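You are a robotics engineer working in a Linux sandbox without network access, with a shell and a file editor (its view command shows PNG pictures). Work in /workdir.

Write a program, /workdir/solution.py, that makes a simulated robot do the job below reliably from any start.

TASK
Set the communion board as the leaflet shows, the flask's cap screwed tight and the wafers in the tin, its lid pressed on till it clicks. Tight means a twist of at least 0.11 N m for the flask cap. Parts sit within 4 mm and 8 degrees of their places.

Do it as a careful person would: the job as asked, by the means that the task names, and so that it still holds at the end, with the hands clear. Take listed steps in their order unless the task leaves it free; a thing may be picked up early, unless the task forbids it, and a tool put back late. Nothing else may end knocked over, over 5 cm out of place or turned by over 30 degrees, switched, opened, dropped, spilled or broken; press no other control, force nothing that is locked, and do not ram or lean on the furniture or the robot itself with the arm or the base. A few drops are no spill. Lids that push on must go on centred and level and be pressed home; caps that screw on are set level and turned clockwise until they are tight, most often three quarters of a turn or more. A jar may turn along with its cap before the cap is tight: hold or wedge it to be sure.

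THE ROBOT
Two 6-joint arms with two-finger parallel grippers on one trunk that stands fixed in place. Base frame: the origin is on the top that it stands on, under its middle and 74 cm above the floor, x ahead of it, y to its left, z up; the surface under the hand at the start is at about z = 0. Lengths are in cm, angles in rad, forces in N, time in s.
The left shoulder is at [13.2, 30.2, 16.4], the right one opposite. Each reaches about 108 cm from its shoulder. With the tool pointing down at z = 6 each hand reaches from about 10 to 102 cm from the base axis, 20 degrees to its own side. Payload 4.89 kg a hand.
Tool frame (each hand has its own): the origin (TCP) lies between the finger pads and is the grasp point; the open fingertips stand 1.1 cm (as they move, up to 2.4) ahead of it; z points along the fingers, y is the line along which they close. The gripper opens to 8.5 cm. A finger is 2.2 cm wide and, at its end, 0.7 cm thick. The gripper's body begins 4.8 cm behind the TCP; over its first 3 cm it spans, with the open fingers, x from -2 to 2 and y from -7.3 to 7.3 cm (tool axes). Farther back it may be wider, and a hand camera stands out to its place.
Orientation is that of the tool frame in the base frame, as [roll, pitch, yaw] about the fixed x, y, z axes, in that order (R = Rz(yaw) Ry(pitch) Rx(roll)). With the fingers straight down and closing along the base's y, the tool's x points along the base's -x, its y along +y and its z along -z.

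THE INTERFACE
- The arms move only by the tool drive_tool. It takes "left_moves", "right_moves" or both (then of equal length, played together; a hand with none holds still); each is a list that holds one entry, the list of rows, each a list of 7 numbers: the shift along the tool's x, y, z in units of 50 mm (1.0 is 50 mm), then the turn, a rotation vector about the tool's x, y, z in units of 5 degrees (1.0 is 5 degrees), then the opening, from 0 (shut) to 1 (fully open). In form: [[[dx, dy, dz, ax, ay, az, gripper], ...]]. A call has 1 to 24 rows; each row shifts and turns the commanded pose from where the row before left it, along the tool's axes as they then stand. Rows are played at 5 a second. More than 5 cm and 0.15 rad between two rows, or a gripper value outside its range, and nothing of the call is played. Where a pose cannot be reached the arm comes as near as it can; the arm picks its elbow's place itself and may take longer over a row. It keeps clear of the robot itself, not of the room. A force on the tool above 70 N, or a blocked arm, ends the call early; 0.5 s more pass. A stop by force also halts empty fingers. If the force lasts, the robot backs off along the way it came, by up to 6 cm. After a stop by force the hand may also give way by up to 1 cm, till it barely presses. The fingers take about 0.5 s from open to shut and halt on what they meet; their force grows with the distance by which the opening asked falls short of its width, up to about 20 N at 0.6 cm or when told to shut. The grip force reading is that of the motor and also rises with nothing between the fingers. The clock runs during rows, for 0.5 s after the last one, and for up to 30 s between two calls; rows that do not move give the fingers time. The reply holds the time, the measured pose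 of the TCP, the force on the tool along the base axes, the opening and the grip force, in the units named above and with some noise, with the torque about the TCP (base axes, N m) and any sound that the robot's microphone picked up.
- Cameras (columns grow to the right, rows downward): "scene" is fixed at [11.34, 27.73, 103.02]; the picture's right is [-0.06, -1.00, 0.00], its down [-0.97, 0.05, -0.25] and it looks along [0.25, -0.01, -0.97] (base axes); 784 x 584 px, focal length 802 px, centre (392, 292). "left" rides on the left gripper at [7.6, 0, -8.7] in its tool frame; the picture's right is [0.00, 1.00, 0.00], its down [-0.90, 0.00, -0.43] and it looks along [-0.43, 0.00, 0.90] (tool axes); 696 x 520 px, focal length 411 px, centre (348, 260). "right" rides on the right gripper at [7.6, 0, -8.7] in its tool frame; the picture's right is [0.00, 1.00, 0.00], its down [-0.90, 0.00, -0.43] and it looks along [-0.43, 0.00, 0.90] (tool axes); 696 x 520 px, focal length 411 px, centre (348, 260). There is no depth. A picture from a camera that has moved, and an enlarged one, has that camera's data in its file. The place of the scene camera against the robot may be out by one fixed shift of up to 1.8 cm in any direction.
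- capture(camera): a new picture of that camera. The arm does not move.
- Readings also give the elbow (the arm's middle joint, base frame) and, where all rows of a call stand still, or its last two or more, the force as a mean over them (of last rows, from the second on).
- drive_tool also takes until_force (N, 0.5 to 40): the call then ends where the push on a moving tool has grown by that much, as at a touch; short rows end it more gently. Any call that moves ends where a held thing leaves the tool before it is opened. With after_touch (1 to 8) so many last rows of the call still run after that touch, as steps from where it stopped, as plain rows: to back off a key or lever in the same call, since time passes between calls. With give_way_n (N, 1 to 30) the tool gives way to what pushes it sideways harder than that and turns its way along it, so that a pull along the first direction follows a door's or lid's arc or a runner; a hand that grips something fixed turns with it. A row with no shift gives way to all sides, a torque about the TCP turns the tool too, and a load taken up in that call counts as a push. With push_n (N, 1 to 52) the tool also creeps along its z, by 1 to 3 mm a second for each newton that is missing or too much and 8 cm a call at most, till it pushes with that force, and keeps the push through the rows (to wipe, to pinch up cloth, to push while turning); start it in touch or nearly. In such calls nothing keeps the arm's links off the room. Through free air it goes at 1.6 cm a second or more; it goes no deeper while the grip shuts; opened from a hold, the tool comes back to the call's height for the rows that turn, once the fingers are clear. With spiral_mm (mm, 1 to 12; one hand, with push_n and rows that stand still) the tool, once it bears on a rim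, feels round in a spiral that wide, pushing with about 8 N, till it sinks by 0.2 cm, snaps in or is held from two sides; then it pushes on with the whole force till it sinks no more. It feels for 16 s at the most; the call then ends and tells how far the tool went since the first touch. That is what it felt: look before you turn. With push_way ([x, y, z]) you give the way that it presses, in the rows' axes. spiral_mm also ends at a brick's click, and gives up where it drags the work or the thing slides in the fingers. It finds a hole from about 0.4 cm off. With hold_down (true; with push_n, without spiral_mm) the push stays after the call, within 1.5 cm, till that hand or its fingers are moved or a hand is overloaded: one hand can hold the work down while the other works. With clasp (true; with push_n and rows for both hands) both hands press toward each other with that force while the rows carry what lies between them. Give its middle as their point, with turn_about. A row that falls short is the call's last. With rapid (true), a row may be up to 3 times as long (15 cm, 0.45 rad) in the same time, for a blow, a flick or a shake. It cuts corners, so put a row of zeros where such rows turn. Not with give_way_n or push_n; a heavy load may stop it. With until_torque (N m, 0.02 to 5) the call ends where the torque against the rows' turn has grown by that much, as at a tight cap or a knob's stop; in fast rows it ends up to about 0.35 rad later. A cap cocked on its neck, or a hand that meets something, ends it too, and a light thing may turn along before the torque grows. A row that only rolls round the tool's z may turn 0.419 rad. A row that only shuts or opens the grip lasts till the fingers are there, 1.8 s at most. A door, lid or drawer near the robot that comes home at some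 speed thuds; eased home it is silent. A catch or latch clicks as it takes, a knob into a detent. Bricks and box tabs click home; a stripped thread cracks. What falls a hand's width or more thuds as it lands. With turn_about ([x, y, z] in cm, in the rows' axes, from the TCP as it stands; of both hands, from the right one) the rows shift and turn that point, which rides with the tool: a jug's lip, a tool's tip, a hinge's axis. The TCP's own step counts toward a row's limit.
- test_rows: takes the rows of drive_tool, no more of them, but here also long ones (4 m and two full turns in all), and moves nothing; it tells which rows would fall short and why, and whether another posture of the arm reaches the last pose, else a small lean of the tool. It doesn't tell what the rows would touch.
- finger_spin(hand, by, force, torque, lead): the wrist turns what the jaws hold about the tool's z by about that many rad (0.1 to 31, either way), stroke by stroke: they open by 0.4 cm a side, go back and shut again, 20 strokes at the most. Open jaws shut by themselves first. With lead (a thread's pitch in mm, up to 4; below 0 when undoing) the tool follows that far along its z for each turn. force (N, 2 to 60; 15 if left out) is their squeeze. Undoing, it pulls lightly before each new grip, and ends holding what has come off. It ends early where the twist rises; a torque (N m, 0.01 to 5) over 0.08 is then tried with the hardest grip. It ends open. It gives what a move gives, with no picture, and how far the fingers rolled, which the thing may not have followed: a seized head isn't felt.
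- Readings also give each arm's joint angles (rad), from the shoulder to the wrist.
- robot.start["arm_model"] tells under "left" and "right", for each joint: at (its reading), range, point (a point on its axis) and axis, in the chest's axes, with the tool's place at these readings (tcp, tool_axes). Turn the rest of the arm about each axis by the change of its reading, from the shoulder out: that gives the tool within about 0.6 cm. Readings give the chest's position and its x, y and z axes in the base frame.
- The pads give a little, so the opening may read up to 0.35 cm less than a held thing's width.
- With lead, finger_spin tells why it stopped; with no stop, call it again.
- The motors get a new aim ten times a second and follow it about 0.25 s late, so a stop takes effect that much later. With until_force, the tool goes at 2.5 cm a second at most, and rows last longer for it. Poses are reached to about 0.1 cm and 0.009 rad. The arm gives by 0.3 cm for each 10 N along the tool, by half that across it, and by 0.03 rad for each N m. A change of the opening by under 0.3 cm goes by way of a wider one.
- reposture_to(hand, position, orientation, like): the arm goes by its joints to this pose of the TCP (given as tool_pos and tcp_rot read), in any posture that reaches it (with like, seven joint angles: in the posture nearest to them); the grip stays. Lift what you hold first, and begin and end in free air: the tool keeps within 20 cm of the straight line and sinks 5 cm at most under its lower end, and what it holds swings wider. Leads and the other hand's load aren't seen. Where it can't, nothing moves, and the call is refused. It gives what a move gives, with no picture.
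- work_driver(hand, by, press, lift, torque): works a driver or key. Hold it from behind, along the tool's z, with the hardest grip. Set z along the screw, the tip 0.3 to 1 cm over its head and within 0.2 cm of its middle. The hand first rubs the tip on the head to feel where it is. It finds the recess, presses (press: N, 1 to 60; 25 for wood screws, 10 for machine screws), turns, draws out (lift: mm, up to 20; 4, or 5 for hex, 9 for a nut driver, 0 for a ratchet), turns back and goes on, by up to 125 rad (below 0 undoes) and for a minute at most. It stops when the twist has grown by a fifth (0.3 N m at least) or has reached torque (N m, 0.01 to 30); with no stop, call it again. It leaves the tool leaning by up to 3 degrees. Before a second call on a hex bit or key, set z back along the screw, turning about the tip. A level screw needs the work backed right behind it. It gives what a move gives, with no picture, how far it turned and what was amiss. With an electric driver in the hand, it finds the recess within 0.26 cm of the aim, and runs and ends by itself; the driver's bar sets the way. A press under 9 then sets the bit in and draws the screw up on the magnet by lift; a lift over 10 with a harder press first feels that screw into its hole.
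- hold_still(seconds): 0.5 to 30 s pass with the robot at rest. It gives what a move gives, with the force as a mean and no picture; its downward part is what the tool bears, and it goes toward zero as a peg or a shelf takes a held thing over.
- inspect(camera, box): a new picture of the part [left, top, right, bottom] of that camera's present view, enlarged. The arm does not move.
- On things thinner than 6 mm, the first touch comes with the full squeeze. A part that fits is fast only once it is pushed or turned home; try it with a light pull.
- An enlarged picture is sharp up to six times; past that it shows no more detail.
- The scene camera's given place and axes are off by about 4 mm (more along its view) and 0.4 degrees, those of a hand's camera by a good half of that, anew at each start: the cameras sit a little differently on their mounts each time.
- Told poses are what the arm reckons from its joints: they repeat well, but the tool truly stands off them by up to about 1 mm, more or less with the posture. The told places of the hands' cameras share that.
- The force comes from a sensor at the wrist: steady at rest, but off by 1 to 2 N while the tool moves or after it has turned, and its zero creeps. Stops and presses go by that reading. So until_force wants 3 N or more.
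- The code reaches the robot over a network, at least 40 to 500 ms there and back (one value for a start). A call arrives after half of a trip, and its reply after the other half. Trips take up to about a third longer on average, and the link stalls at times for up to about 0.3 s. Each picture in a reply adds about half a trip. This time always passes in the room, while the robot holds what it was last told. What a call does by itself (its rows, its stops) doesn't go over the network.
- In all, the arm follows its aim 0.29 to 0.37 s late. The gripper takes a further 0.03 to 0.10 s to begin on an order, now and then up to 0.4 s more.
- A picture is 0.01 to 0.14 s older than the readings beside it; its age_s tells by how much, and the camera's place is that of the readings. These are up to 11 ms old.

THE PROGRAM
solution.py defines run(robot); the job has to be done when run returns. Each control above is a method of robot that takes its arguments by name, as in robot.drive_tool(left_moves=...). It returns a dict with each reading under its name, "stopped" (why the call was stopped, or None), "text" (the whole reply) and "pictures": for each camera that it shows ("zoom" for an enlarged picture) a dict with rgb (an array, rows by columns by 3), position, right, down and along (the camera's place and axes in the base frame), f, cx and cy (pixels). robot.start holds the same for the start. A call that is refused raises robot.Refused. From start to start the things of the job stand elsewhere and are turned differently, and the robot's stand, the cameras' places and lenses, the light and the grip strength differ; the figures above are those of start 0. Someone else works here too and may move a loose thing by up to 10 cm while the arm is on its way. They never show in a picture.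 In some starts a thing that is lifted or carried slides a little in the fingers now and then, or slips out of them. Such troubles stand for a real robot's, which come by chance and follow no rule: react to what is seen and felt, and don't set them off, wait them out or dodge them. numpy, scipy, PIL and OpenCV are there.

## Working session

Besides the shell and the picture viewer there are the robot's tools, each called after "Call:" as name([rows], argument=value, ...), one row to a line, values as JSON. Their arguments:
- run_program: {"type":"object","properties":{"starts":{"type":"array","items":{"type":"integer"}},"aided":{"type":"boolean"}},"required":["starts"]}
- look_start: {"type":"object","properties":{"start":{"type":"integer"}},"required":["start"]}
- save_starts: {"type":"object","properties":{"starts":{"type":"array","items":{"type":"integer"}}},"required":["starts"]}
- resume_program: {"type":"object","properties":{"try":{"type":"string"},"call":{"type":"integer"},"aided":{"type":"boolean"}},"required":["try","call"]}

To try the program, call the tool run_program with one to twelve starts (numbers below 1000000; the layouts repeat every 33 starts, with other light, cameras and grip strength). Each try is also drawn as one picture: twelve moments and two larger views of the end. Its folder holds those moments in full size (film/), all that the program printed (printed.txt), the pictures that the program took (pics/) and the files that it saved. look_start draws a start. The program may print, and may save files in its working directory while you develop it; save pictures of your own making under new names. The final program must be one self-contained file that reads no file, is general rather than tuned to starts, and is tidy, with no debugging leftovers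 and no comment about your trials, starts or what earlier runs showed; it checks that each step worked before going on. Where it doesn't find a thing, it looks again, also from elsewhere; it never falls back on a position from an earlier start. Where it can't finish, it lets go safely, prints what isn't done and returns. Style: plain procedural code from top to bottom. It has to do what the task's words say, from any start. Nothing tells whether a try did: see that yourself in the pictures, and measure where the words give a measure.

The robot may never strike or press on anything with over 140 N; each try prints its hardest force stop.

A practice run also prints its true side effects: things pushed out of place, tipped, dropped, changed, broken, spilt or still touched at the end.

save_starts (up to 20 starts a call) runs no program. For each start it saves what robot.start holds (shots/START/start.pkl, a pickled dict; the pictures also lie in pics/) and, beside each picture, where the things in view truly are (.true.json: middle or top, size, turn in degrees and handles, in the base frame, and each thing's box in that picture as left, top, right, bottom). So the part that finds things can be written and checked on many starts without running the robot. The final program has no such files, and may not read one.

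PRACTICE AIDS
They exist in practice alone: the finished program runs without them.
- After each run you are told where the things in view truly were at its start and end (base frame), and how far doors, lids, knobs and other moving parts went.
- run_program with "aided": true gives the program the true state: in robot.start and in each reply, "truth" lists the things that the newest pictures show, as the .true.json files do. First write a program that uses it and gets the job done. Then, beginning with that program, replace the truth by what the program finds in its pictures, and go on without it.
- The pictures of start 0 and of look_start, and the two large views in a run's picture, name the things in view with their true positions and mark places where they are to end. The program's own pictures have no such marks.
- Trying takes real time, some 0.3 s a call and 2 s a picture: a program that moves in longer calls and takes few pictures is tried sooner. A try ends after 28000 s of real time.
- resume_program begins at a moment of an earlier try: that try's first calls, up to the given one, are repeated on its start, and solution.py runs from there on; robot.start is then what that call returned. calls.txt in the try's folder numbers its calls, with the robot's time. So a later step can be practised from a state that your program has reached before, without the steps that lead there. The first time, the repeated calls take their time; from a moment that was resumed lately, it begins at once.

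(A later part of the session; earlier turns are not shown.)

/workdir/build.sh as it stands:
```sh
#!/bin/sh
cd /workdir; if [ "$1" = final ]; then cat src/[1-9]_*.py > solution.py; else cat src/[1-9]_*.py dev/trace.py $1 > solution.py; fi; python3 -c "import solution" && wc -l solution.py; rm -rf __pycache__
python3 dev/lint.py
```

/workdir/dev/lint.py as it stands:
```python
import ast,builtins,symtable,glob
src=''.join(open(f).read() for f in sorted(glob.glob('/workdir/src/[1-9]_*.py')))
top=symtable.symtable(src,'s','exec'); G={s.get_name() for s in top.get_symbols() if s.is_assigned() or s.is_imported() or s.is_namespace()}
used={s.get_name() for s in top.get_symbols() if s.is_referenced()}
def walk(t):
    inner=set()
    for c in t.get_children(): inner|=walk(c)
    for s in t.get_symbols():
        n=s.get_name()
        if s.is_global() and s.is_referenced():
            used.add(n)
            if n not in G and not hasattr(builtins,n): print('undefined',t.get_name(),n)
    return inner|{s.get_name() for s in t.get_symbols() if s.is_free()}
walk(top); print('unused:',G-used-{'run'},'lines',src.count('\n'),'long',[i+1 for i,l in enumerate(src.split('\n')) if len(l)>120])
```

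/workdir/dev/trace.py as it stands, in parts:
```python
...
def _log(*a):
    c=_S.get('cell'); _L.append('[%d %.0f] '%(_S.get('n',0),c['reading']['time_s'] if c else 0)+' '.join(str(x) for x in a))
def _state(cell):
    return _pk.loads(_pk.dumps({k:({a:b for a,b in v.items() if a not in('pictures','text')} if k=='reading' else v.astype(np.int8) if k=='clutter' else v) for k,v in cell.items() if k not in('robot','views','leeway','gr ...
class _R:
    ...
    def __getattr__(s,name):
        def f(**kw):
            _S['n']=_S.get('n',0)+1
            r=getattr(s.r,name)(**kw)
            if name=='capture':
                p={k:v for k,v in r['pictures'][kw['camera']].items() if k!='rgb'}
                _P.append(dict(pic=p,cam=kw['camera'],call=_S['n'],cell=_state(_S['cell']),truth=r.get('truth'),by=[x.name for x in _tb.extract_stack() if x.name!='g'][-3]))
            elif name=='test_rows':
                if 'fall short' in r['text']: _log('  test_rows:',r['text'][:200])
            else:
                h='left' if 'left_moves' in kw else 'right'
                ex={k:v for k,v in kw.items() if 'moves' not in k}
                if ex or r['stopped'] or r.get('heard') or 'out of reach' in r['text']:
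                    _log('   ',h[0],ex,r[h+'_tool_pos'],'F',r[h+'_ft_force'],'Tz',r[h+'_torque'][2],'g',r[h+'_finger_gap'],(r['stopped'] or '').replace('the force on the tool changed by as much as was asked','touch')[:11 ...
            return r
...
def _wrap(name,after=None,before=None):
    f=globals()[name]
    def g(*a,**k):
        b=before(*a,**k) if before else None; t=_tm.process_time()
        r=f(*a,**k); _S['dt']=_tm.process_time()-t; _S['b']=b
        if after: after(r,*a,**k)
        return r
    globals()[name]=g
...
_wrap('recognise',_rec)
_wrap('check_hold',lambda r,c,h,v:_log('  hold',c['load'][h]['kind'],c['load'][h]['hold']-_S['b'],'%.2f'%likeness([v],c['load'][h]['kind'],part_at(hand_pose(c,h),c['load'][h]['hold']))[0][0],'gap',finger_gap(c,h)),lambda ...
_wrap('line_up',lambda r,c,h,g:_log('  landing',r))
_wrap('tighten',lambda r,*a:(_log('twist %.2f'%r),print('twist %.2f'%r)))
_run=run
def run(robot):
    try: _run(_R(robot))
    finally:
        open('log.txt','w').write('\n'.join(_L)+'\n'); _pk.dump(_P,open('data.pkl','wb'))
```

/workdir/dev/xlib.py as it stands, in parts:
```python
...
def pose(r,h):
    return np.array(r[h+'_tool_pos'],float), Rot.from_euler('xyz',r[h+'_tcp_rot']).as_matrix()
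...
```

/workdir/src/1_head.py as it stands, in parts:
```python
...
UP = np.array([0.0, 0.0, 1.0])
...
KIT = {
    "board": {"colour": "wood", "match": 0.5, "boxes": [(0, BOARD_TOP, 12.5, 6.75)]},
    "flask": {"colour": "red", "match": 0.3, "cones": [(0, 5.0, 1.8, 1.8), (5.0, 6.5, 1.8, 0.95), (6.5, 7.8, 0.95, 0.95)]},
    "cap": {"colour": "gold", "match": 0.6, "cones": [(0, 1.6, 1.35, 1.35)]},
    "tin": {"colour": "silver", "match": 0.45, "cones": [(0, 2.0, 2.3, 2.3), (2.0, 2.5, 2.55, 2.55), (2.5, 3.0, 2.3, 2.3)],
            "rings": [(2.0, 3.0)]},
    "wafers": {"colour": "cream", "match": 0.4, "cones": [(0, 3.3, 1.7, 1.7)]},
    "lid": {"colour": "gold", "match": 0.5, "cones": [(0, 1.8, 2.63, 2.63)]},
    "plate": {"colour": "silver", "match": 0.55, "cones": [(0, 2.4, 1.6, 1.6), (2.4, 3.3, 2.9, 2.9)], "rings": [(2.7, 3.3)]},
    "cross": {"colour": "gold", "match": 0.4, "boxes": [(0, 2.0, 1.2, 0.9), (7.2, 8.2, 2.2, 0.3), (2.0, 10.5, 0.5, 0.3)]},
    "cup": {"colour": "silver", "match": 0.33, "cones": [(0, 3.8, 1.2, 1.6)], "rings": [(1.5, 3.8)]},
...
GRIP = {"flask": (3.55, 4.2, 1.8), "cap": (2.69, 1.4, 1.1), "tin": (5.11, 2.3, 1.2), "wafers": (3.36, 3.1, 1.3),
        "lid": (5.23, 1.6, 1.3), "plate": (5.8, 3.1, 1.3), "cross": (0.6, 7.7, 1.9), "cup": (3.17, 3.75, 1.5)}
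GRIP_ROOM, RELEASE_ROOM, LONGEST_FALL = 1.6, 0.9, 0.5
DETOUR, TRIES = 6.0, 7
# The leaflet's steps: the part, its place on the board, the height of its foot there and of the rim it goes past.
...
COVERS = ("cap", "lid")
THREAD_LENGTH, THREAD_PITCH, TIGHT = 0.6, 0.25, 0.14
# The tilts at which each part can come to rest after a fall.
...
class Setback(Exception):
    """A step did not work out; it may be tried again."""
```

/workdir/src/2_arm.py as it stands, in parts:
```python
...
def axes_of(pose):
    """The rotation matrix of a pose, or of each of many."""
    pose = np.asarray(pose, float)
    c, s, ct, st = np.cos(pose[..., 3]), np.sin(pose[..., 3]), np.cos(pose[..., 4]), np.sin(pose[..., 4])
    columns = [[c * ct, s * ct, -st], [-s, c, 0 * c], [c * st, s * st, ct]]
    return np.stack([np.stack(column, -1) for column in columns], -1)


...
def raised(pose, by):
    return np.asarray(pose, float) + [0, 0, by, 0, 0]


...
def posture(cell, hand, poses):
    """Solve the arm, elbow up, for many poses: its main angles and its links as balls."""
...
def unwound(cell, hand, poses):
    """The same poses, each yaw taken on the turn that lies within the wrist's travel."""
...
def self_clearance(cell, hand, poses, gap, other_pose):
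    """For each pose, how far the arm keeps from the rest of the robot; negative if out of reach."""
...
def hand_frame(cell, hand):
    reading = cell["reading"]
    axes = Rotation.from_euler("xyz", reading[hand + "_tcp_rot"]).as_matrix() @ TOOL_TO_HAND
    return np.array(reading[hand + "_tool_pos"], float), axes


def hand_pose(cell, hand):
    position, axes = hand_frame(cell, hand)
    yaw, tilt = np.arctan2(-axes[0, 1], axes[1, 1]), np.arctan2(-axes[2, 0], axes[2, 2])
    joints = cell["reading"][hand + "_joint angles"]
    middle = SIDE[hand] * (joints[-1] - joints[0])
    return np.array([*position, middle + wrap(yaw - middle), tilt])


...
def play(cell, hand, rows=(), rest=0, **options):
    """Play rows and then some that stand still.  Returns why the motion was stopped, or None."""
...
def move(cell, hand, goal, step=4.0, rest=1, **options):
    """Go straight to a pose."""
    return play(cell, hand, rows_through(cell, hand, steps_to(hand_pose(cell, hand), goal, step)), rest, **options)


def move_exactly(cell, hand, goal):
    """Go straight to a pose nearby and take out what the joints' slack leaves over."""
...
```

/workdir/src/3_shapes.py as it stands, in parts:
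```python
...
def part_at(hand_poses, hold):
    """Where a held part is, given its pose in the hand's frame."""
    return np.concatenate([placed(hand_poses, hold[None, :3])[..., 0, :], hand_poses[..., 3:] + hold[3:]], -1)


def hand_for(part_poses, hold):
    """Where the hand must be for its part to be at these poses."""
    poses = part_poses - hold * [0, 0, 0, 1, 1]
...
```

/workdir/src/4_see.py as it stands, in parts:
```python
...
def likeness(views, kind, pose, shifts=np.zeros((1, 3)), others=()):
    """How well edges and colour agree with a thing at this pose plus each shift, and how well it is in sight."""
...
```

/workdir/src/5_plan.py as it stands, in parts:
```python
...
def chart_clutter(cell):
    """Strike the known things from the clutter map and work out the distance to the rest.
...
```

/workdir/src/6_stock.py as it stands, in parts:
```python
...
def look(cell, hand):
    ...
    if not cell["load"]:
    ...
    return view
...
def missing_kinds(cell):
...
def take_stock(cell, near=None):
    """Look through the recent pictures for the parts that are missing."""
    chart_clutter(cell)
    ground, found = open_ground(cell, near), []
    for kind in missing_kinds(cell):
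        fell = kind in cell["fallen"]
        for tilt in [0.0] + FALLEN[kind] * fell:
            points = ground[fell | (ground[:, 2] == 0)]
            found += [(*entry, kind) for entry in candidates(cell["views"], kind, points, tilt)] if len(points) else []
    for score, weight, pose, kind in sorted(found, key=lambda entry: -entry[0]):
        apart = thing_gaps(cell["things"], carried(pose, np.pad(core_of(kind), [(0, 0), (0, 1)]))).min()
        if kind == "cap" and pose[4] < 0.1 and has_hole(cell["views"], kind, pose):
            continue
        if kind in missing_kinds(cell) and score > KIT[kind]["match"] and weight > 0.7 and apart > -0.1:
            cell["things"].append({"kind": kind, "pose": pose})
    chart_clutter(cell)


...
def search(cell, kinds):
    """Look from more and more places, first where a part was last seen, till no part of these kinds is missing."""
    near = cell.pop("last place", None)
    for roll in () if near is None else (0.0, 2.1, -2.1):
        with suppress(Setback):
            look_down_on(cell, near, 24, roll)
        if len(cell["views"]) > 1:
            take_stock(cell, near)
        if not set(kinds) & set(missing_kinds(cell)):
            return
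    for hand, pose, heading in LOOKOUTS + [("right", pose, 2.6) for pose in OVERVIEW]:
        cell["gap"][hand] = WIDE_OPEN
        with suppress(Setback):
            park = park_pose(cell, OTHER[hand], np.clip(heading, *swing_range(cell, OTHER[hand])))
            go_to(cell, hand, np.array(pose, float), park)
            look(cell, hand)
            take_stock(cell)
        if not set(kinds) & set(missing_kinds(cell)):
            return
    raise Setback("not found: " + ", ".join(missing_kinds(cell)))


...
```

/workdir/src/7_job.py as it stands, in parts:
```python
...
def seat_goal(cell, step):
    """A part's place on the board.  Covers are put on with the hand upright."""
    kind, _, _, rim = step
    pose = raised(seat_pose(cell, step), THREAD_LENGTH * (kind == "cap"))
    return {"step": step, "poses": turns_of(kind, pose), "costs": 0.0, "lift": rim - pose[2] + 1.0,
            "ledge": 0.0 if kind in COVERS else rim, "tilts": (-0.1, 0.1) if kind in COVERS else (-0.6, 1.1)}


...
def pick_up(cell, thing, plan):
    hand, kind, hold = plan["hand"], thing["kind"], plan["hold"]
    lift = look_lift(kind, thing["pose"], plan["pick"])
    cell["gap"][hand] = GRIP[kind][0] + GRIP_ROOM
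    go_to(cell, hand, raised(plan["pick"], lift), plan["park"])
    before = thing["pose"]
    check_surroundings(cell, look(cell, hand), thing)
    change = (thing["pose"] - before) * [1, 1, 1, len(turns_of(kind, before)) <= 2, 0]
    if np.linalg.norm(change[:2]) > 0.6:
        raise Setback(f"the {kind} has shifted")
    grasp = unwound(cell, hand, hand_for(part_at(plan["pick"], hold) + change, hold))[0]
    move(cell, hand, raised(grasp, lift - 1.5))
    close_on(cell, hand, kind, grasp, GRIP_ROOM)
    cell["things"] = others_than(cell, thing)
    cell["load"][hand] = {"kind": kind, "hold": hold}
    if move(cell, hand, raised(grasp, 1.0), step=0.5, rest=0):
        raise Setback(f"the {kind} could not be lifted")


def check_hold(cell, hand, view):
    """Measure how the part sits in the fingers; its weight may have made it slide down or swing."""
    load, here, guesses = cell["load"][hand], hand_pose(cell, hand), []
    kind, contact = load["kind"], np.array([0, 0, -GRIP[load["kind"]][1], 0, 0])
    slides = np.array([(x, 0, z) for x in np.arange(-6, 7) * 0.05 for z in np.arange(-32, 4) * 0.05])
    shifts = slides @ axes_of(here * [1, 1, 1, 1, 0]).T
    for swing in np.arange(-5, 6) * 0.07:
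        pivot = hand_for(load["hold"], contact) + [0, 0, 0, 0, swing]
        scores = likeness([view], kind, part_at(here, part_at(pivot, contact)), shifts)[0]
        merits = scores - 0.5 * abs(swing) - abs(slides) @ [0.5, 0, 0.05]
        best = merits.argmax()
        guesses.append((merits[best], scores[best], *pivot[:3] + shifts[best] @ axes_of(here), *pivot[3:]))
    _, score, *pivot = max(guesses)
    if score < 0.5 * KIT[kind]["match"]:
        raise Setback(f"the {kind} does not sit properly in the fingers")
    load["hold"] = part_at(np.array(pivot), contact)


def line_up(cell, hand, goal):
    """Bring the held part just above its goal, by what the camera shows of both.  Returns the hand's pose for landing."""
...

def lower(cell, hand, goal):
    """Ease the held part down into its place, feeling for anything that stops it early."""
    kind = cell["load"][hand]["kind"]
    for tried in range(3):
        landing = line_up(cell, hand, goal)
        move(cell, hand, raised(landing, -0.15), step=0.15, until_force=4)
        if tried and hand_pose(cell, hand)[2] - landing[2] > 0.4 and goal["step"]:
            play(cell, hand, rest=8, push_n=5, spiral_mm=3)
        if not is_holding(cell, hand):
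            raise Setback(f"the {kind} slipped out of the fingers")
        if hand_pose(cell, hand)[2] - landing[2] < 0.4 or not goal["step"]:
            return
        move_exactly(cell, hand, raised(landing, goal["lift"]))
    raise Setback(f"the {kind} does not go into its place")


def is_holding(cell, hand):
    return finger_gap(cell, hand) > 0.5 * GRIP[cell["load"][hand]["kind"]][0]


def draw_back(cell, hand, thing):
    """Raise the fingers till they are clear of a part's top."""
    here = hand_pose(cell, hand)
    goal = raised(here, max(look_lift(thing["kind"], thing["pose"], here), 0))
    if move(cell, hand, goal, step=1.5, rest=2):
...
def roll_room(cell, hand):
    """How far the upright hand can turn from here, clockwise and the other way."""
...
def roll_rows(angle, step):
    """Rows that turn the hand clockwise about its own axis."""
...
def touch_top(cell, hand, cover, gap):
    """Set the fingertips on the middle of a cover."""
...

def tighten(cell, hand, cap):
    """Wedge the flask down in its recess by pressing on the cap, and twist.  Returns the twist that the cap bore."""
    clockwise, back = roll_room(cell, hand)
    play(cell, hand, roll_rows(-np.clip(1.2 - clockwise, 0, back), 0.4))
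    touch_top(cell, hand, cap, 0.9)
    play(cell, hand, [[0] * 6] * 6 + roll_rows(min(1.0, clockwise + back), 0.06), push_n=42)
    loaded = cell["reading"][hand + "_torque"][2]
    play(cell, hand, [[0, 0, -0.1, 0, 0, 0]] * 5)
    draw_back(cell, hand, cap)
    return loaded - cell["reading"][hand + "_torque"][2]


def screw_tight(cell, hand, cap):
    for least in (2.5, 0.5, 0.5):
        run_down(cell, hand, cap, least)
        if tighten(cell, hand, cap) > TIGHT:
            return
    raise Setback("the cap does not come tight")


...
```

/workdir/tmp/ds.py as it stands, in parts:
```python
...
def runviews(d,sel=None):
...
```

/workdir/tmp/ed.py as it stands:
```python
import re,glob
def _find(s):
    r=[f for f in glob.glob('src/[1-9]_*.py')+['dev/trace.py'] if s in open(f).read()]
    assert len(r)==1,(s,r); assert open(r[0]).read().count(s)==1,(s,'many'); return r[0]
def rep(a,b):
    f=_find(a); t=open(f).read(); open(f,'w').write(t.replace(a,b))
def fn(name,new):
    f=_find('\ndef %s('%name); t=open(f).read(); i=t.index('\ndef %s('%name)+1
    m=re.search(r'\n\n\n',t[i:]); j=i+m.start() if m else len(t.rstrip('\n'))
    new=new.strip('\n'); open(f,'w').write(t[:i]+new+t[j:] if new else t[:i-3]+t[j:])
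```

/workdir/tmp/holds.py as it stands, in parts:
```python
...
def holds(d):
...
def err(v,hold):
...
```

```bash
cd /workdir && cat > tmp/e.py <<'EOF'
exec(open('tmp/ed.py').read())
rep('"cones": [(0, 1.6, 1.35, 1.35)]','"cones": [(0, 1.6, 1.35, 1.29)]')
rep('"cones": [(0, 1.8, 2.63, 2.63)]','"cones": [(0, 1.8, 2.62, 2.54)]')
rep('''"match": 0.3, "cones": [(0, 5.0, 1.8, 1.8), (5.0, 6.5, 1.8, 0.95), (6.5, 7.8, 0.95, 0.95)]},''','''"match": 0.3,
              "cones": [(0, 5.1, 1.78, 1.78), (5.1, 6.6, 1.78, 0.95), (6.6, 7.8, 0.95, 0.95)], "rings": [(0.6, 7.8)]},''')
rep('''"match": 0.45, "cones": [(0, 2.0, 2.3, 2.3), (2.0, 2.5, 2.55, 2.55), (2.5, 3.0, 2.3, 2.3)],
            "rings": [(2.0, 3.0)]},''','''"match": 0.45,
            "cones": [(0, 2.05, 2.27, 2.27), (2.05, 2.45, 2.55, 2.55), (2.45, 3.0, 2.3, 2.3)], "rings": [(2.0, 3.0)]},''')
rep('''"match": 0.55, "cones": [(0, 2.4,''','''"match": 0.55,
              "cones": [(0, 2.4,''')
rep('''"match": 0.4, "boxes": [(0, 2.0''','''"match": 0.4,
              "boxes": [(0, 2.0''')
rep('''DETOUR, TRIES''','''# How unlikely it is that a held part has moved along the pads, across them or down, or has swung: as it is gripped,
# after it has been carried, after it has bumped on a rim, and when it no longer looks as it did.
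GRIPPED, CARRIED, BUMPED, UPSET = (0.05, 0.3, 5, 5), (1.5, 0.6, 0.08, 1.5), (0.1, 0.6, 1, 0.4), (0.15, 1.5, 0.05, 0.15)
DETOUR, TRIES''')
fn('check_hold','''
def likeliest_hold(view, here, load, prices):
    """How well a held part can be made to match the picture, and its pose in the hand at that."""
    kind, contact, guesses = load["kind"], np.array([0, 0, -GRIP[load["kind"]][1], 0, 0]), []
    slides = 0.05 * np.array(list(product(range(-14, 15), range(-3, 4), range(-32, 4))))
    for swing in 0.06 * np.arange(-12, 13):
        costs = abs(slides) @ prices[:3] + abs(swing) * prices[3]
        shifts, costs = slides[costs < 0.18] @ axes_of(here * [1, 1, 1, 1, 0]).T, costs[costs < 0.18]
        if len(shifts):
            pivot = hand_for(load["hold"], contact) + [0, 0, 0, 0, swing]
            scores = likeness([view], kind, part_at(here, part_at(pivot, contact)), shifts)[0] - costs
            guesses.append((scores.max(), *pivot[:3] + shifts[scores.argmax()] @ axes_of(here), *pivot[3:]))
    score, *pivot = max(guesses)
    return score, part_at(np.array(pivot), contact)


def check_hold(cell, hand, view, prices):
    """Measure how the part sits in the fingers."""
    load, here = cell["load"][hand], hand_pose(cell, hand)
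    score, hold = likeliest_hold(view, here, load, prices)
    if score < 0.7 * load.setdefault("score", score):
        other_score, other = likeliest_hold(view, here, load, UPSET)
        score, hold = (other_score, other) if other_score > score + 0.05 else (score, hold)
    if score < 0.5 * KIT[load["kind"]]["match"]:
        raise Setback(f"the {load['kind']} does not sit properly in the fingers")
    load["hold"] = hold
''')
rep('''    cell["load"][hand] = {"kind": kind, "hold": hold}
''','''    cell["load"][hand] = {"kind": kind, "hold": hold}
    check_hold(cell, hand, look(cell, hand), GRIPPED)
''')
rep('        check_hold(cell, hand, view)\n','        check_hold(cell, hand, view, CARRIED)\n')
fn('lower','''
def lower(cell, hand, goal):
    """Ease the held part down into its place.  If it bears on the rim instead, find out how it sits and try again."""
    load = cell["load"][hand]
    for tried in range(4):
        landing = line_up(cell, hand, goal)
        touched = move(cell, hand, raised(landing, -0.2), step=0.15, until_force=4)
        if tried > 1 and touched and depth_in(cell, hand, goal) < 0.4:
            play(cell, hand, rest=8, push_n=5, spiral_mm=3)
        if not is_holding(cell, hand):
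            raise Setback(f"the {load['kind']} slipped out of the fingers")
        if not touched or not goal["step"] or depth_in(cell, hand, goal) > min(0.6, 0.5 * (goal["lift"] - HOVER)):
            return
        rise = np.clip(depth_in(cell, hand, goal), -0.5, 0.5) * UP
        load["hold"] = load["hold"] + [*rise @ hand_frame(cell, hand)[1], 0, 0]
        move_exactly(cell, hand, raised(landing, goal["lift"]))
        check_hold(cell, hand, look(cell, hand), BUMPED)
    raise Setback(f"the {load['kind']} does not go into its place")


def depth_in(cell, hand, goal):
    """How far the held part's foot has gone down past the rim."""
    return goal["rim"] - part_at(hand_pose(cell, hand), cell["load"][hand]["hold"])[2]
''')
rep('''"lift": rim - pose[2] + 1.0,
''','''"rim": rim, "lift": rim - pose[2] + HOVER,
''')
rep('if tried > 1 and touched and depth_in','if tried > 1 and touched and depth_in')
rep('GRIP_ROOM, RELEASE_ROOM, LONGEST_FALL = 1.6, 0.9, 0.5','GRIP_ROOM, RELEASE_ROOM, LONGEST_FALL, HOVER = 1.6, 0.9, 0.5, 1.0')
fn('tighten','''
def tighten(cell, hand, cap):
    """Wedge the flask down in its recess by pressing on the cap, and turn.  Returns whether the cap bore the twist."""
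    clockwise, back = roll_room(cell, hand)
    play(cell, hand, roll_rows(-np.clip(1.2 - clockwise, 0, back), 0.4))
    touch_top(cell, hand, cap, 1.0)
    play(cell, hand, rest=6, push_n=45)
    stopped = play(cell, hand, roll_rows(min(0.95, clockwise + back), 0.04), push_n=45, until_torque=TIGHT)
    play(cell, hand, [[0, 0, -0.1, 0, 0, 0]] * 5)
    draw_back(cell, hand, cap)
    return "torque" in (stopped or "")
''')
rep('if tighten(cell, hand, cap) > TIGHT:','if tighten(cell, hand, cap):')
rep('0.6, 0.25, 0.14','0.6, 0.25, 0.18')
rep("(_log('twist %.2f'%r),print('twist %.2f'%r))","_log('twist',r)")
rep('''        if kind in missing_kinds(cell) and score > KIT[kind]["match"] and weight > 0.7 and apart > -0.1:
''','''        sure = weight > 0.7 and score > KIT[kind]["match"] + 0.1 * max(1.5 - weight, 0)
        if kind in missing_kinds(cell) and sure and apart > -0.1:
''')
rep('''        if len(cell["views"]) > 1:
            take_stock(cell, near)
''','''        if roll:
            cell["fallen"].update(kinds)
        if len(cell["views"]) > 1:
            take_stock(cell, near)
''')
rep("_wrap('check_hold',lambda r,c,h,v:","_wrap('check_hold',lambda r,c,h,v,p:")
rep("lambda c,h,v:c['load']","lambda c,h,v,p:c['load']")
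rep("_log('  hold',","_log('  hold',{GRIPPED:'G',CARRIED:'C',BUMPED:'B'}[p],")
rep("_run=run\n","_F=[]\n_wrap('find_route',lambda r,c,h,g:_F.append((_S['n'],_state(c),h,g)) if r is None else None)\n_run=run\n")
rep("_pk.dump(_P,open('data.pkl','wb'))","_pk.dump(_P,open('data.pkl','wb')); _pk.dump(_F,open('fails.pkl','wb'))")
rep(".replace('the force on the tool changed by as much as was asked','touch')[:110]",".replace('the force on the tool changed by as much as was asked','touch').split('): ')[-1].split('; the comm')[0][:70]")
EOF
python3 tmp/e.py && ./build.sh && cat > tmp/t1.py <<'EOF'
exec(open('tmp/holds.py').read())
np.set_printoptions(precision=2,floatmode='fixed',sign=' ')
R=[]
for s in range(4):
    last=None
    for v in holds(f'runs/016_start{s}'):
        c=v['cell']; h=v['camera']; h0=c['load'][h]['hold'].copy()
        if v['kind']=='cup' or (last and v['call']-last<12): continue
        last=v['call']; check_hold(c,h,v,CARRIED)
        R.append((v['kind'],err(v,c['load'][h]['hold'])[0],(c['load'][h]['hold']-h0)))
for k in GRIP: print(k,'\n zerr',np.array([r[1][2] for r in R if r[0]==k]),'\n dx',np.array([r[2][0] for r in R if r[0]==k]),'sw',sum(abs(r[2][4]) for r in R if r[0]==k))
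v=runviews('runs/016_start2',lambda p:p['call']==334)[0]; c=v['cell']; chart_clutter(c)
print([(t['kind'],t['pose'][:2]) for t in c['things']]); print(hand_pose(c,'left'),hand_pose(c,'right'))
g=np.array([33.14,15.14,7.36,4.94,.26]); print(self_clearance(c,'right',unwound(c,'right',g),6,hand_pose(c,'left')),posture(c,'right',np.array([g,[43.23,44.87,4.7,4.96,.26]]))['roll'])
EOF
python3 tmp/t1.py
```

```text
1633 solution.py
unused: set() lines 1575 long [402, 782, 947, 959, 1143, 1271, 1277]
flask 
 zerr [ 0.02  0.15 -0.10 -0.04] 
 dx [ 0.00 -0.08  0.00  0.00] sw 0.0
cap 
 zerr [ 0.06 -0.06  0.00 -0.02  0.04] 
 dx [ 0.00  0.00  0.00 -0.00  0.00] sw 0.0
tin 
 zerr [ 0.08 -0.00  0.09  0.11] 
 dx [-0.00 -0.00  0.00 -0.04] sw 0.0
wafers 
 zerr [-0.09  0.20  0.06  0.05] 
 dx [ 0.00  0.05 -0.03  0.00] sw 0.0
lid 
 zerr [ 0.00  0.00 -0.19  0.09  0.09 -0.30 -0.05] 
 dx [-0.00  0.00  0.00  0.00  0.00  0.05  0.00] sw 0.0
plate 
 zerr [ 0.17  0.08 -0.06 -0.03  0.09  0.02 -0.07] 
 dx [-0.00  0.00  0.00  0.03  0.00  0.00 -0.00] sw 0.0
cross 
 zerr [-0.02  0.10  0.13  0.19] 
 dx [ 0.00  0.00 -0.00  0.00] sw 0.0
cup 
 zerr [] 
 dx [] sw 0
[('board', array([ 30.16,  17.00])), ('cross', array([ 18.01,  31.48])), ('cup', array([ 43.44,  17.95])), ('cup', array([ 42.74,   2.77])), ('cup', array([ 44.53,   9.69])), ('cup', array([ 47.28,  28.63])), ('flask', array([ 33.48,  26.09])), ('cap', array([ 33.48,  26.09])), ('tin', array([ 32.85,   8.10])), ('wafers', array([ 32.85,   8.10])), ('lid', array([ 32.85,   8.10]))]
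[19.39  8.94 64.04 -0.80 -0.00] [14.10 19.92  4.80 -0.79  0.26]
[ 12.70] [-2.19 -2.31]
```

Call:
run_program(starts=[3,4,5,6,7,8,9,10], aided=true)

```text
start 3: the program ran to its end; ended at 933 s after 531 calls; force stops 0; side effects: none; picture: runs/019_start3/film.png
truly, at the start (base frame, cm): communion board middle [22.1, 14.9, 1.2], turned 83.0 degrees; communion cup middle [34.1, 6.8, 1.9], turned -155.0 degrees; communion cup middle [4.4, 24.2, 1.9], turned 70.0 degrees; communion cup middle [39.6, 30.9, 1.9], turned 65.0 degrees; communion cup middle [44.7, 9.4, 1.9], turned -49.0 degrees; juice flask middle [17.8, 40.6, 3.9], turned 0.0 degrees; bread tin middle [26.9, 35.9, 1.5], turned -121.0 degrees; wafer pack middle [32.8, 44.0, 1.7], turned 7.0 degrees; footed plate middle [51.8, 52.7, 1.7], turned 94.0 degrees; brass cross middle [45.3, 18.0, 5.3], turned 159.0 degrees; flask cap middle [42.8, 41.7, 0.8], turned -135.0 degrees; tin lid middle [26.2, 50.4, 0.9], turned 0.0 degrees; marker leaflet middle [62.1, -18.0, 13.3], turned -90.0 degrees; oak plinth middle [21.5, 69.0, 2.2], turned -90.0 degrees; ledge bar middle [7.5, 69.0, 0.7], turned -88.0 degrees; thumb nut middle [0.3, 64.5, 0.8], turned 90.0 degrees
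truly, at the end (base frame, cm): communion board middle [23.2, 15.4, 1.2], turned 80.0 degrees; communion cup middle [26.8, 11.9, 2.7], turned -149.0 degrees; communion cup middle [28.7, 22.9, 2.7], turned -121.0 degrees; communion cup middle [25.8, 6.3, 2.7], turned 37.0 degrees; communion cup middle [27.9, 17.4, 2.7], turned 17.0 degrees; juice flask middle [17.8, 46.0, 1.8], turned 6.0 degrees; bread tin middle [21.8, 24.6, 2.3], turned -94.0 degrees; footed plate middle [20.5, 17.4, 2.5], turned 78.0 degrees; brass cross middle [19.5, 11.7, 6.1], turned 80.0 degrees; flask cap middle [42.8, 41.7, 0.8], turned -135.0 degrees; tin lid middle [21.8, 24.6, 4.1], turned 36.0 degrees
Setback: the cup is not where it was.
Setback: the cup is not where it was.
Setback: the cup is not where it was.
Setback: the cup is not where it was.
Setback: the cup is not where it was.
Setback: the cup is not where it was.
Setback: the cup is not where it was.
Setback: the lid is not where it was.
Setback: the left hand was stopped on its way.
Setback: the cup does not sit in its place.
Setback: the fingers did not close on the cup.
Setback: the cup has shifted.
Setback: the fingers did not close on the cup.
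Setback: the fingers did not close on the cup.
Setback: the fingers did not close on the cup.
Setback: the fingers did not close on the cup.
Not done: flask, cap, cup.

start 4: the program ran to its end; ended at 192 s after 298 calls; force stops 12, the hardest at 319 N; side effects: wallx- is still touched; pressed on window with the arm or base; picture: runs/019_start4/film.png
truly, at the start (base frame, cm): communion board middle [31.0, 16.0, 1.2], turned -88.0 degrees; communion cup middle [54.4, 53.2, 1.9], turned 58.0 degrees; communion cup middle [28.6, 33.5, 1.9], turned 74.0 degrees; communion cup middle [46.9, 9.6, 1.9], turned -11.0 degrees; communion cup middle [44.1, 21.9, 1.9], turned -63.0 degrees; juice flask middle [42.9, 30.5, 3.9], turned -164.0 degrees; bread tin middle [4.7, 27.7, 1.5], turned 36.0 degrees; wafer pack middle [47.3, 15.0, 1.7], turned 97.0 degrees; footed plate middle [37.7, 43.4, 1.7], turned 145.0 degrees; flask cap middle [17.4, 26.5, 0.8], turned -75.0 degrees; tin lid middle [17.4, 14.8, 0.9], turned 78.0 degrees; ink cartridge middle [41.5, -7.2, 5.0], turned -90.0 degrees; notched side middle [24.1, 94.0, 7.6], turned -90.0 degrees; communion leaflet middle [62.0, 27.0, 13.3], turned -90.0 degrees; bible stand leaflet middle [45.4, 81.0, 13.3], turned -90.0 degrees; notched side middle [24.1, 88.0, 7.6], turned -90.0 degrees
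truly, at the end (base frame, cm): communion board middle [31.0, 16.0, 1.2], turned -88.0 degrees; communion cup middle [54.4, 53.2, 1.9], turned 58.0 degrees; communion cup middle [28.6, 33.5, 1.9], turned 74.0 degrees; communion cup middle [46.9, 9.6, 1.9], turned -11.0 degrees; communion cup middle [44.1, 21.9, 1.9], turned -63.0 degrees; juice flask middle [42.9, 30.5, 3.9], turned -164.0 degrees; bread tin middle [4.7, 27.7, 1.5], turned 36.0 degrees; wafer pack middle [47.3, 15.0, 1.7], turned 97.0 degrees; footed plate middle [37.7, 43.4, 1.7], turned 145.0 degrees; brass cross middle [25.8, 49.1, 0.7], turned -15.0 degrees; flask cap middle [17.4, 26.5, 0.8], turned -75.0 degrees; tin lid middle [17.4, 14.8, 0.9], turned 78.0 degrees
rther than a row can; nothing moved).
Setback: a move was refused (row 1 steps farther than a row can; nothing moved).
Setback: a move was refused (row 1 steps farther than a row can; nothing moved).
Setback: a move was refused (row 1 steps farther than a row can; nothing moved).
Setback: a move was refused (row 1 steps farther than a row can; nothing moved).
Setback: a move was refused (row 1 steps farther than a row can; nothing moved).
Setback: a move was refused (row 1 steps farther than a row can; nothing moved).
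Setback: a move was refused (row 1 steps farther than a row can; nothing moved).
Setback: a move was refused (row 1 steps farther than a row can; nothing moved).
Setback: a move was refused (row 1 steps farther than a row can; nothing moved).
Setback: a move was refused (row 1 steps farther than a row can; nothing moved).
Setback: a move was refused (row 1 steps farther than a row can; nothing moved).
Setback: a move was refused (row 1 steps farther than a row can; nothing moved).
Setback: a move was refused (row 1 steps farther than a row can; nothing moved).
Setback: a move was refused (row 1 steps farther than a row can; nothing moved).
Setback: a move was refused (row 1 steps farther than a row can; nothing moved).
Setback: a move was refused (row 1 steps farther than a row can; nothing moved).
Setback: a move was refused (row 1 steps farther than a row can; nothing moved).
Setback: a move was refused (row 1 steps farther than a row can; nothing moved).
Setback: a move was refused (row 1 steps farther than a row can; nothing moved).
Setback: a move was refused (row 1 steps farther than a row can; nothing moved).
Setback: a move was refused (row 1 steps farther than a row can; nothing moved).
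Setback: a move was refused (row 1 steps farther than a row can; nothing moved).
Setback: a move was refused (row 1 steps farther than a row can; nothing moved).
Setback: a move was refused (row 1 steps farther than a row can; nothing moved).
Setback: a move was refused (row 1 steps farther than a row can; nothing moved).
Setback: a move was refused (row 1 steps farther than a row can; nothing moved).
Setback: a move was refused (row 1 steps farther than a row can; nothing moved).
Setback: a move was refused (row 1 steps farther than a row can; nothing moved).
Setback: no hand can look at [31. 16.].
Setback: no hand can look at [31. 16.].
Setback: no hand can look at [31. 16.].
Not done: flask, cap, tin, wafers, lid, plate, cross, cup, cup, cup, cup.

start 5: the program ran to its end; ended at 813 s after 455 calls; force stops 0; side effects: none; picture: runs/019_start5/film.png
truly, at the start (base frame, cm): communion board middle [28.8, 14.3, 1.2], turned -88.0 degrees; communion cup middle [45.9, 28.8, 1.9], turned -22.0 degrees; communion cup middle [39.6, 24.1, 1.9], turned -159.0 degrees; communion cup middle [42.2, 18.6, 1.9], turned -81.0 degrees; communion cup middle [44.6, 5.1, 1.9], turned 171.0 degrees; juice flask middle [14.5, 23.1, 3.9], turned -3.0 degrees; bread tin middle [31.5, 49.8, 1.5], turned 0.0 degrees; wafer pack middle [34.9, 42.9, 1.7], turned 172.0 degrees; footed plate middle [42.5, 52.6, 1.7], turned -28.0 degrees; brass cross middle [31.9, 36.3, 5.3], turned 117.0 degrees; flask cap middle [25.7, 35.3, 0.8], turned -150.0 degrees; tin lid middle [17.5, 34.1, 0.9], turned 4.0 degrees; bible stand leaflet middle [45.4, 81.0, 13.3], turned -90.0 degrees; notched side middle [24.1, 88.0, 7.6], turned -90.0 degrees; notched side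 middle [24.1, 94.0, 7.6], turned -90.0 degrees; ink cartridge middle [41.5, -7.2, 5.0], turned -90.0 degrees
truly, at the end (base frame, cm): communion board middle [28.7, 14.3, 1.2], turned -88.0 degrees; communion cup middle [24.5, 16.9, 2.7], turned -66.0 degrees; communion cup middle [24.3, 22.6, 2.7], turned 172.0 degrees; communion cup middle [41.9, 14.4, 1.4], turned -127.0 degrees; communion cup middle [24.7, 11.4, 2.7], turned 128.0 degrees; juice flask middle [31.4, 23.7, 4.7], turned 90.0 degrees; bread tin middle [32.0, 5.6, 2.3], turned -164.0 degrees; wafer pack middle [32.1, 5.3, 2.9], turned -68.0 degrees; footed plate middle [31.8, 12.8, 2.5], turned 137.0 degrees; brass cross middle [31.6, 18.6, 6.1], turned 92.0 degrees; flask cap middle [25.5, 35.2, 0.8], turned -148.0 degrees; tin lid middle [32.0, 5.6, 4.1], turned 19.0 degrees
Setback: the right hand was stopped on its way.
Setback: the right hand was stopped on its way.
Setback: no hand can get at the cap.
Setback: no hand can get at the cap.
Setback: no hand can get at the cap.
Setback: no hand can get at the cap.
Setback: no hand can get at the cap.
Setback: no hand can get at the cup.
Setback: no hand can get at the cup.
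Setback: no hand can get at the cup.
Setback: no hand can get at the cup.
Setback: no hand can get at the cup.
Setback: no hand can get at the cup.
Setback: no hand can get at the cup.
Not done: cap, cup.

start 6: the program ran to its end; ended at 499 s after 301 calls; force stops 0; side effects: none; picture: runs/019_start6/film.png
truly, at the start (base frame, cm): communion board middle [30.0, 19.5, 1.2], turned -90.0 degrees; communion cup middle [22.1, 36.0, 1.9], turned 78.0 degrees; communion cup middle [37.3, 37.9, 1.9], turned 58.0 degrees; communion cup middle [41.9, 5.7, 1.9], turned 109.0 degrees; communion cup middle [43.7, 11.5, 1.9], turned 40.0 degrees; juice flask middle [43.9, 18.3, 3.9], turned 74.0 degrees; bread tin middle [29.1, 40.7, 1.5], turned 44.0 degrees; wafer pack middle [35.2, 48.3, 1.7], turned 66.0 degrees; footed plate middle [43.7, 48.2, 1.7], turned -82.0 degrees; brass cross middle [48.2, 29.3, 5.3], turned 88.0 degrees; flask cap middle [16.4, 18.3, 0.8], turned 7.0 degrees; tin lid middle [42.0, 27.7, 0.9], turned -126.0 degrees; ink cartridge middle [41.5, -2.2, 5.0], turned -90.0 degrees; ink cartridge middle [41.5, -7.8, 5.0], turned -90.0 degrees; cartridge block middle [41.5, -5.0, 1.4], turned -90.0 degrees; communion leaflet middle [61.9, 30.5, 13.3], turned -90.0 degrees
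truly, at the end (base frame, cm): communion board middle [30.0, 19.5, 1.2], turned -90.0 degrees; communion cup middle [25.8, 11.1, 2.7], turned -135.0 degrees; communion cup middle [25.9, 28.0, 2.7], turned -31.0 degrees; communion cup middle [25.8, 16.7, 2.7], turned 80.0 degrees; communion cup middle [25.9, 22.3, 2.7], turned 57.0 degrees; juice flask middle [33.1, 28.8, 4.7], turned -8.0 degrees; bread tin middle [33.0, 10.7, 2.3], turned 2.0 degrees; wafer pack middle [35.2, 48.3, 1.7], turned 66.0 degrees; footed plate middle [33.0, 18.0, 2.5], turned -113.0 degrees; brass cross middle [33.0, 23.7, 6.1], turned 90.0 degrees; flask cap middle [33.1, 28.8, 8.2], turned -173.0 degrees; tin lid middle [42.0, 27.7, 0.9], turned -126.0 degrees
Setback: the right hand has no clear way to [35. 48.  8.].
Setback: the right hand has no clear way to [35. 48.  8.].
Setback: the right hand has no clear way to [35. 48.  8.].
Setback: the right hand has no clear way to [35. 48.  8.].
Setback: the right hand has no clear way to [35. 48.  8.].
Setback: the right hand has no clear way to [35. 48.  8.].
Setback: the right hand has no clear way to [35. 48.  8.].
Not done: wafers, lid.

start 7: the program ran to its end; ended at 588 s after 335 calls; force stops 0; side effects: none; picture: runs/019_start7/film.png
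truly, at the start (base frame, cm): communion board middle [25.5, 18.7, 1.2], turned -91.0 degrees; communion cup middle [36.8, 15.5, 1.9], turned -164.0 degrees; communion cup middle [36.7, 27.2, 1.9], turned 179.0 degrees; communion cup middle [37.8, 6.1, 1.9], turned -147.0 degrees; communion cup middle [42.9, 15.7, 1.9], turned 19.0 degrees; juice flask middle [35.3, 50.0, 3.9], turned -148.0 degrees; bread tin middle [18.4, 40.3, 1.5], turned -82.0 degrees; wafer pack middle [40.5, 40.4, 1.7], turned -73.0 degrees; footed plate middle [33.8, 58.6, 1.7], turned -108.0 degrees; brass cross middle [27.7, 38.0, 5.3], turned -75.0 degrees; flask cap middle [13.4, 24.0, 0.8], turned -96.0 degrees; tin lid middle [26.9, 49.0, 0.9], turned 44.0 degrees; ink cartridge middle [36.5, -2.2, 5.0], turned -90.0 degrees; notched side middle [19.1, 93.0, 7.6], turned -90.0 degrees; ink cartridge middle [36.5, -7.8, 5.0], turned -90.0 degrees; communion leaflet middle [56.9, 30.5, 13.3], turned -90.0 degrees
truly, at the end (base frame, cm): communion board middle [25.7, 18.8, 1.2], turned -91.0 degrees; communion cup middle [21.3, 10.6, 2.7], turned -82.0 degrees; communion cup middle [21.7, 27.3, 2.7], turned -47.0 degrees; communion cup middle [21.5, 16.1, 2.7], turned -133.0 degrees; communion cup middle [21.6, 21.8, 2.7], turned 154.0 degrees; juice flask middle [28.9, 28.0, 4.7], turned 91.0 degrees; bread tin middle [18.4, 40.3, 1.5], turned -82.0 degrees; wafer pack middle [40.5, 40.4, 1.7], turned -73.0 degrees; footed plate middle [28.6, 17.1, 2.5], turned -80.0 degrees; brass cross middle [28.8, 22.9, 6.1], turned -91.0 degrees; flask cap middle [28.9, 28.0, 8.2], turned -141.0 degrees; tin lid middle [26.9, 49.0, 0.9], turned 44.0 degrees
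Setback: the right hand has no clear way to [19. 41.  7.].
Setback: the right hand has no clear way to [19. 41.  7.].
Setback: the right hand has no clear way to [19. 41.  7.].
Setback: the right hand has no clear way to [19. 41.  7.].
Setback: the right hand has no clear way to [19. 41.  7.].
Setback: the right hand has no clear way to [19. 41.  7.].
Setback: the right hand has no clear way to [19. 41.  7.].
Setback: the cup is not where it was.
Not done: tin, wafers, lid.

start 8: the program ran to its end; ended at 680 s after 431 calls; force stops 0; side effects: none; picture: runs/019_start8/film.png
truly, at the start (base frame, cm): communion board middle [21.6, 20.0, 1.2], turned 1.0 degrees; communion cup middle [47.7, 30.2, 1.9], turned -125.0 degrees; communion cup middle [39.4, 7.5, 1.9], turned -156.0 degrees; communion cup middle [41.1, 13.6, 1.9], turned 41.0 degrees; juice flask middle [36.4, 32.6, 3.9], turned 172.0 degrees; bread tin middle [18.8, 34.3, 1.5], turned -46.0 degrees; wafer pack middle [17.2, 54.1, 1.7], turned 147.0 degrees; footed plate middle [40.6, 56.9, 1.7], turned 113.0 degrees; brass cross middle [43.5, 37.2, 5.3], turned 4.0 degrees; flask cap middle [39.3, 19.1, 0.8], turned -170.0 degrees; marker leaflet middle [61.9, -13.0, 13.3], turned -90.0 degrees; bible stand leaflet middle [45.4, 86.0, 13.3], turned -90.0 degrees; notched side middle [24.1, 93.0, 7.6], turned -90.0 degrees; ink cartridge middle [41.5, -2.2, 5.0], turned -90.0 degrees; ink cartridge middle [41.5, -7.8, 5.0], turned -90.0 degrees; notched side middle [24.1, 99.0, 7.6], turned -90.0 degrees
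truly, at the end (base frame, cm): communion board middle [21.6, 20.0, 1.2], turned 1.0 degrees; communion cup middle [30.0, 15.9, 2.7], turned 35.0 degrees; communion cup middle [24.5, 15.8, 2.7], turned -156.0 degrees; communion cup middle [18.9, 15.8, 2.7], turned -171.0 degrees; communion cup middle [13.3, 15.7, 2.7], turned 44.0 degrees; juice flask middle [12.3, 22.9, 4.7], turned 24.0 degrees; bread tin middle [30.4, 23.1, 2.3], turned -150.0 degrees; footed plate middle [23.1, 23.0, 2.5], turned 24.0 degrees; brass cross middle [17.3, 22.9, 6.1], turned -179.0 degrees; flask cap middle [12.3, 22.9, 8.2], turned 13.0 degrees; tin lid middle [30.4, 23.1, 4.1], turned -68.0 degrees
Setback: the wafers does not sit in its place.
Setback: the left hand was stopped on its way.
The board is set.

start 9: the program ran to its end; ended at 591 s after 367 calls; force stops 0; side effects: none; picture: runs/019_start9/film.png
truly, at the start (base frame, cm): communion board middle [21.9, 13.9, 1.2], turned 17.0 degrees; communion cup middle [37.2, 38.1, 1.9], turned 72.0 degrees; communion cup middle [45.5, 15.7, 1.9], turned 156.0 degrees; communion cup middle [42.4, 2.2, 1.9], turned 56.0 degrees; communion cup middle [29.9, 28.2, 1.9], turned -179.0 degrees; juice flask middle [44.8, 28.6, 3.9], turned -12.0 degrees; bread tin middle [29.4, 51.0, 1.5], turned -33.0 degrees; wafer pack middle [36.8, 30.5, 1.7], turned -32.0 degrees; footed plate middle [29.6, 38.8, 1.7], turned -159.0 degrees; brass cross middle [42.3, 9.0, 5.3], turned -112.0 degrees; flask cap middle [44.6, 49.7, 0.8], turned 164.0 degrees; ink cartridge middle [41.5, -7.2, 5.0], turned -90.0 degrees; ink cartridge middle [41.5, -12.8, 5.0], turned -90.0 degrees; cartridge block middle [41.5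, -10.0, 1.4], turned -90.0 degrees; filling stand middle [29.0, -9.0, 1.9], turned -90.0 degrees; marker leaflet middle [61.9, -18.0, 13.3], turned -90.0 degrees
truly, at the end (base frame, cm): communion board middle [21.9, 13.9, 1.2], turned 17.0 degrees; communion cup middle [15.2, 7.4, 2.7], turned 29.0 degrees; communion cup middle [25.9, 10.7, 2.7], turned 171.0 degrees; communion cup middle [31.1, 12.4, 2.7], turned 90.0 degrees; communion cup middle [20.4, 9.0, 2.7], turned -134.0 degrees; juice flask middle [12.3, 14.0, 4.7], turned -7.0 degrees; bread tin middle [29.5, 19.3, 2.3], turned 17.0 degrees; footed plate middle [22.6, 17.3, 2.5], turned -171.0 degrees; brass cross middle [17.0, 15.5, 6.1], turned 17.0 degrees; flask cap middle [12.3, 14.0, 8.2], turned -98.0 degrees; tin lid middle [29.5, 19.3, 4.1], turned 62.0 degrees
The board is set.

start 10: the program ran to its end; ended at 724 s after 404 calls; force stops 0; side effects: none; picture: runs/019_start10/film.png
truly, at the start (base frame, cm): communion board middle [25.4, 11.0, 1.2], turned -90.0 degrees; communion cup middle [42.4, 46.1, 1.9], turned -102.0 degrees; communion cup middle [10.6, 30.3, 1.9], turned 140.0 degrees; communion cup middle [37.9, 7.8, 1.9], turned -173.0 degrees; communion cup middle [42.5, -0.9, 1.9], turned -8.0 degrees; juice flask middle [31.7, 45.8, 3.9], turned -48.0 degrees; bread tin middle [30.6, 37.8, 1.5], turned 37.0 degrees; footed plate middle [38.6, 18.1, 1.7], turned 39.0 degrees; brass cross middle [22.9, 36.6, 5.3], turned 26.0 degrees; flask cap middle [36.1, 30.0, 0.8], turned 127.0 degrees; tin lid middle [9.8, 15.5, 0.9], turned 128.0 degrees; bible stand leaflet middle [40.4, 76.0, 13.3], turned -90.0 degrees; ink cartridge middle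 [36.5, -12.2, 5.0], turned -90.0 degrees; communion leaflet middle [56.9, 20.5, 13.3], turned -90.0 degrees; ink cartridge middle [36.5, -17.8, 5.0], turned -90.0 degrees; marker leaflet middle [56.9, -23.0, 13.3], turned -90.0 degrees
truly, at the end (base frame, cm): communion board middle [25.4, 11.0, 1.2], turned -90.0 degrees; communion cup middle [21.2, 8.3, 2.7], turned 110.0 degrees; communion cup middle [21.2, 2.6, 2.7], turned -70.0 degrees; communion cup middle [21.4, 19.4, 2.7], turned -70.0 degrees; communion cup middle [21.3, 13.9, 2.7], turned -41.0 degrees; juice flask middle [28.5, 20.2, 4.7], turned 35.0 degrees; bread tin middle [28.4, 2.1, 2.3], turned 7.0 degrees; footed plate middle [28.5, 9.3, 2.5], turned -6.0 degrees; brass cross middle [28.5, 15.1, 6.1], turned -91.0 degrees; flask cap middle [28.5, 20.2, 8.2], turned 76.0 degrees; tin lid middle [28.4, 2.1, 4.1], turned -150.0 degrees
The board is set.
```

```bash
cd /workdir; grep -v "cand " runs/019_start4/log.txt | cut -c1-260 | head -16; echo; grep -v "cand " runs/019_start3/log.txt | cut -c1-420 | head -14;  grep "cand cup" runs/019_start3/log.txt | head -3
```

```text
[0 0] == survey
[15 20]   test_rows: right hand would fall short: row 5, 6 (row 5: the arm would meet the other arm; short by 2.6 cm and 0.087 rad; no clear posture reaches the last pose from here; it does with the tool turned by [0.087,
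[15 20]   route right [30.   33.   31.    2.   -0.15] None 0.8s
[32 50] calib right [0.04 0.18 0.1 ] [ 0.04 -0.05  0.01] [30.91 16.05 -0.01  4.74 -0.  ]
[32 50] stock 13.6s 9 views lid[17.35 14.8  -0.    0.   -0.  ] cap[17.37 26.51 -0.   -0.01  0.  ] wafers[47.22 15.12  0.    0.05 -0.  ] plate[37.7  43.43 -0.   -0.02  0.  ] cup[44.07 22.    0.    0.04 -0.  ] cup[46.98  9.7   0.    0.01  0.  ] cross[24.08 43.14
[32 50] == search ['cup']
[32 50]   route left [22.16 73.74 64.    1.49  0.  ] None 0.3s
[34 70]   route left [22.16 73.74 64.    1.49  0.  ] None 0.2s
[36 72]   route left [22.16 73.74 64.    1.49  0.  ] None 0.2s
[38 75]   route left [22.16 73.74 64.    1.49  0.  ] None 0.2s
[40 78]   route left [22.16 73.74 64.    1.49  0.  ] None 0.3s
[42 81]   route left [22.16 73.74 64.    1.49  0.  ] None 0.2s
[44 84]   route left [22.16 73.74 64.    1.49  0.  ] None 0.2s
[46 84]     r {} [37.23, -56.84, 64.15] F [-1.3, 0.8, -0.2] Tz -0.05 g 8.53 the arm was blocked  
[46 87]   route left [22.16 73.74 64.    1.49  0.  ] None 0.2s
[48 87]     r {} [35.66, -58.95, 64.2] F [-1.2, 0.5, -0.8] Tz -0.06 g 8.53 the arm was blocked  

[0 0] == survey
[34 55] calib right [0.17 0.17 0.17] [ 0.05 -0.13  0.07] [22.09 14.9  -0.01  1.45 -0.  ]
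[34 55] stock 13.1s 10 views cap[42.77 41.66 -0.    0.01  0.  ] lid[26.16 50.39 -0.    0.02 -0.  ] tin[26.89 35.93  0.   -0.    0.  ] plate[51.84 52.76  0.   -0.01 -0.  ] wafers[32.77 44.05  0.   -0.   -0.  ] cup[34.03  6.81  0.   -0.02 -0.  ] cup[44.71  9.32  0.   -0.01  0.  ] cup[39.53 31.01  0.   -0.02 -0.  ] cross[45.29 18.   -0.    2.81  0.  ] flask[17.7  40.61  0.   -0.02  0.  ] cup[ 4.29 24.24  0.    0.01 -0. 
[34 55] == do_step ('flask', (-9.2, 3.0), 0.8, 2.4)
[34 55] plan 3.3s flask[17.7  40.61  0.   -0.02  0.  ] right cost 5.6 pick [17.83 40.6   4.69  3.12 -0.26] park -0.10 
[34 55]   route left [37.5  25.38 64.   -0.1   0.  ] None 3.3s
[43 94]   see flask [-0.03 -0.01  0.   -0.  ] 0.56/2.2 
[43 94]   see cup [-0.13 -0.16 -0.   -0.  ] 0.19/1.5 NO
[43 94] !! SETBACK the cup is not where it was
[43 94] == do_step ('flask', (-9.2, 3.0), 0.8, 2.4)
[43 94]   route left [27.74 70.22 64.    1.3   0.  ] None 0.0s
[52 113] stock 0.3s 2 views cup[ 4.33 24.21  0.   -0.03 -0.  ] missing []
[52 113] plan 2.7s flask[17.67 40.6   0.   -0.02  0.  ] right cost 5.6 pick [17.8  40.59  4.69  3.12 -0.26] park -0.10 
[52 113]   route left [37.5  25.38 64.   -0.1   0.  ] None 0.0s
[34 55]    cand cup 0.00 0.66/7.1(34,7) 0.65/3.8(45,9) 0.63/5.9(40,31) 0.43/4.0(4,24) 0.40/5.8(27,35) 0.29/1.9(51,53)
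[52 113]    cand cup 0.00 0.46/2.8(4,24) 0.36/0.7(26,36) 0.28/1.0(0,38) 0.24/0.4(-0,40) 0.16/2.2(12,44) 0.16/2.3(14,43)
[70 152]    cand cup 0.00 0.46/2.7(4,24) 0.34/0.7(26,36) 0.30/1.0(0,37) 0.24/0.4(-0,40) 0.17/1.0(9,39) 0.16/2.2(12,44)
```

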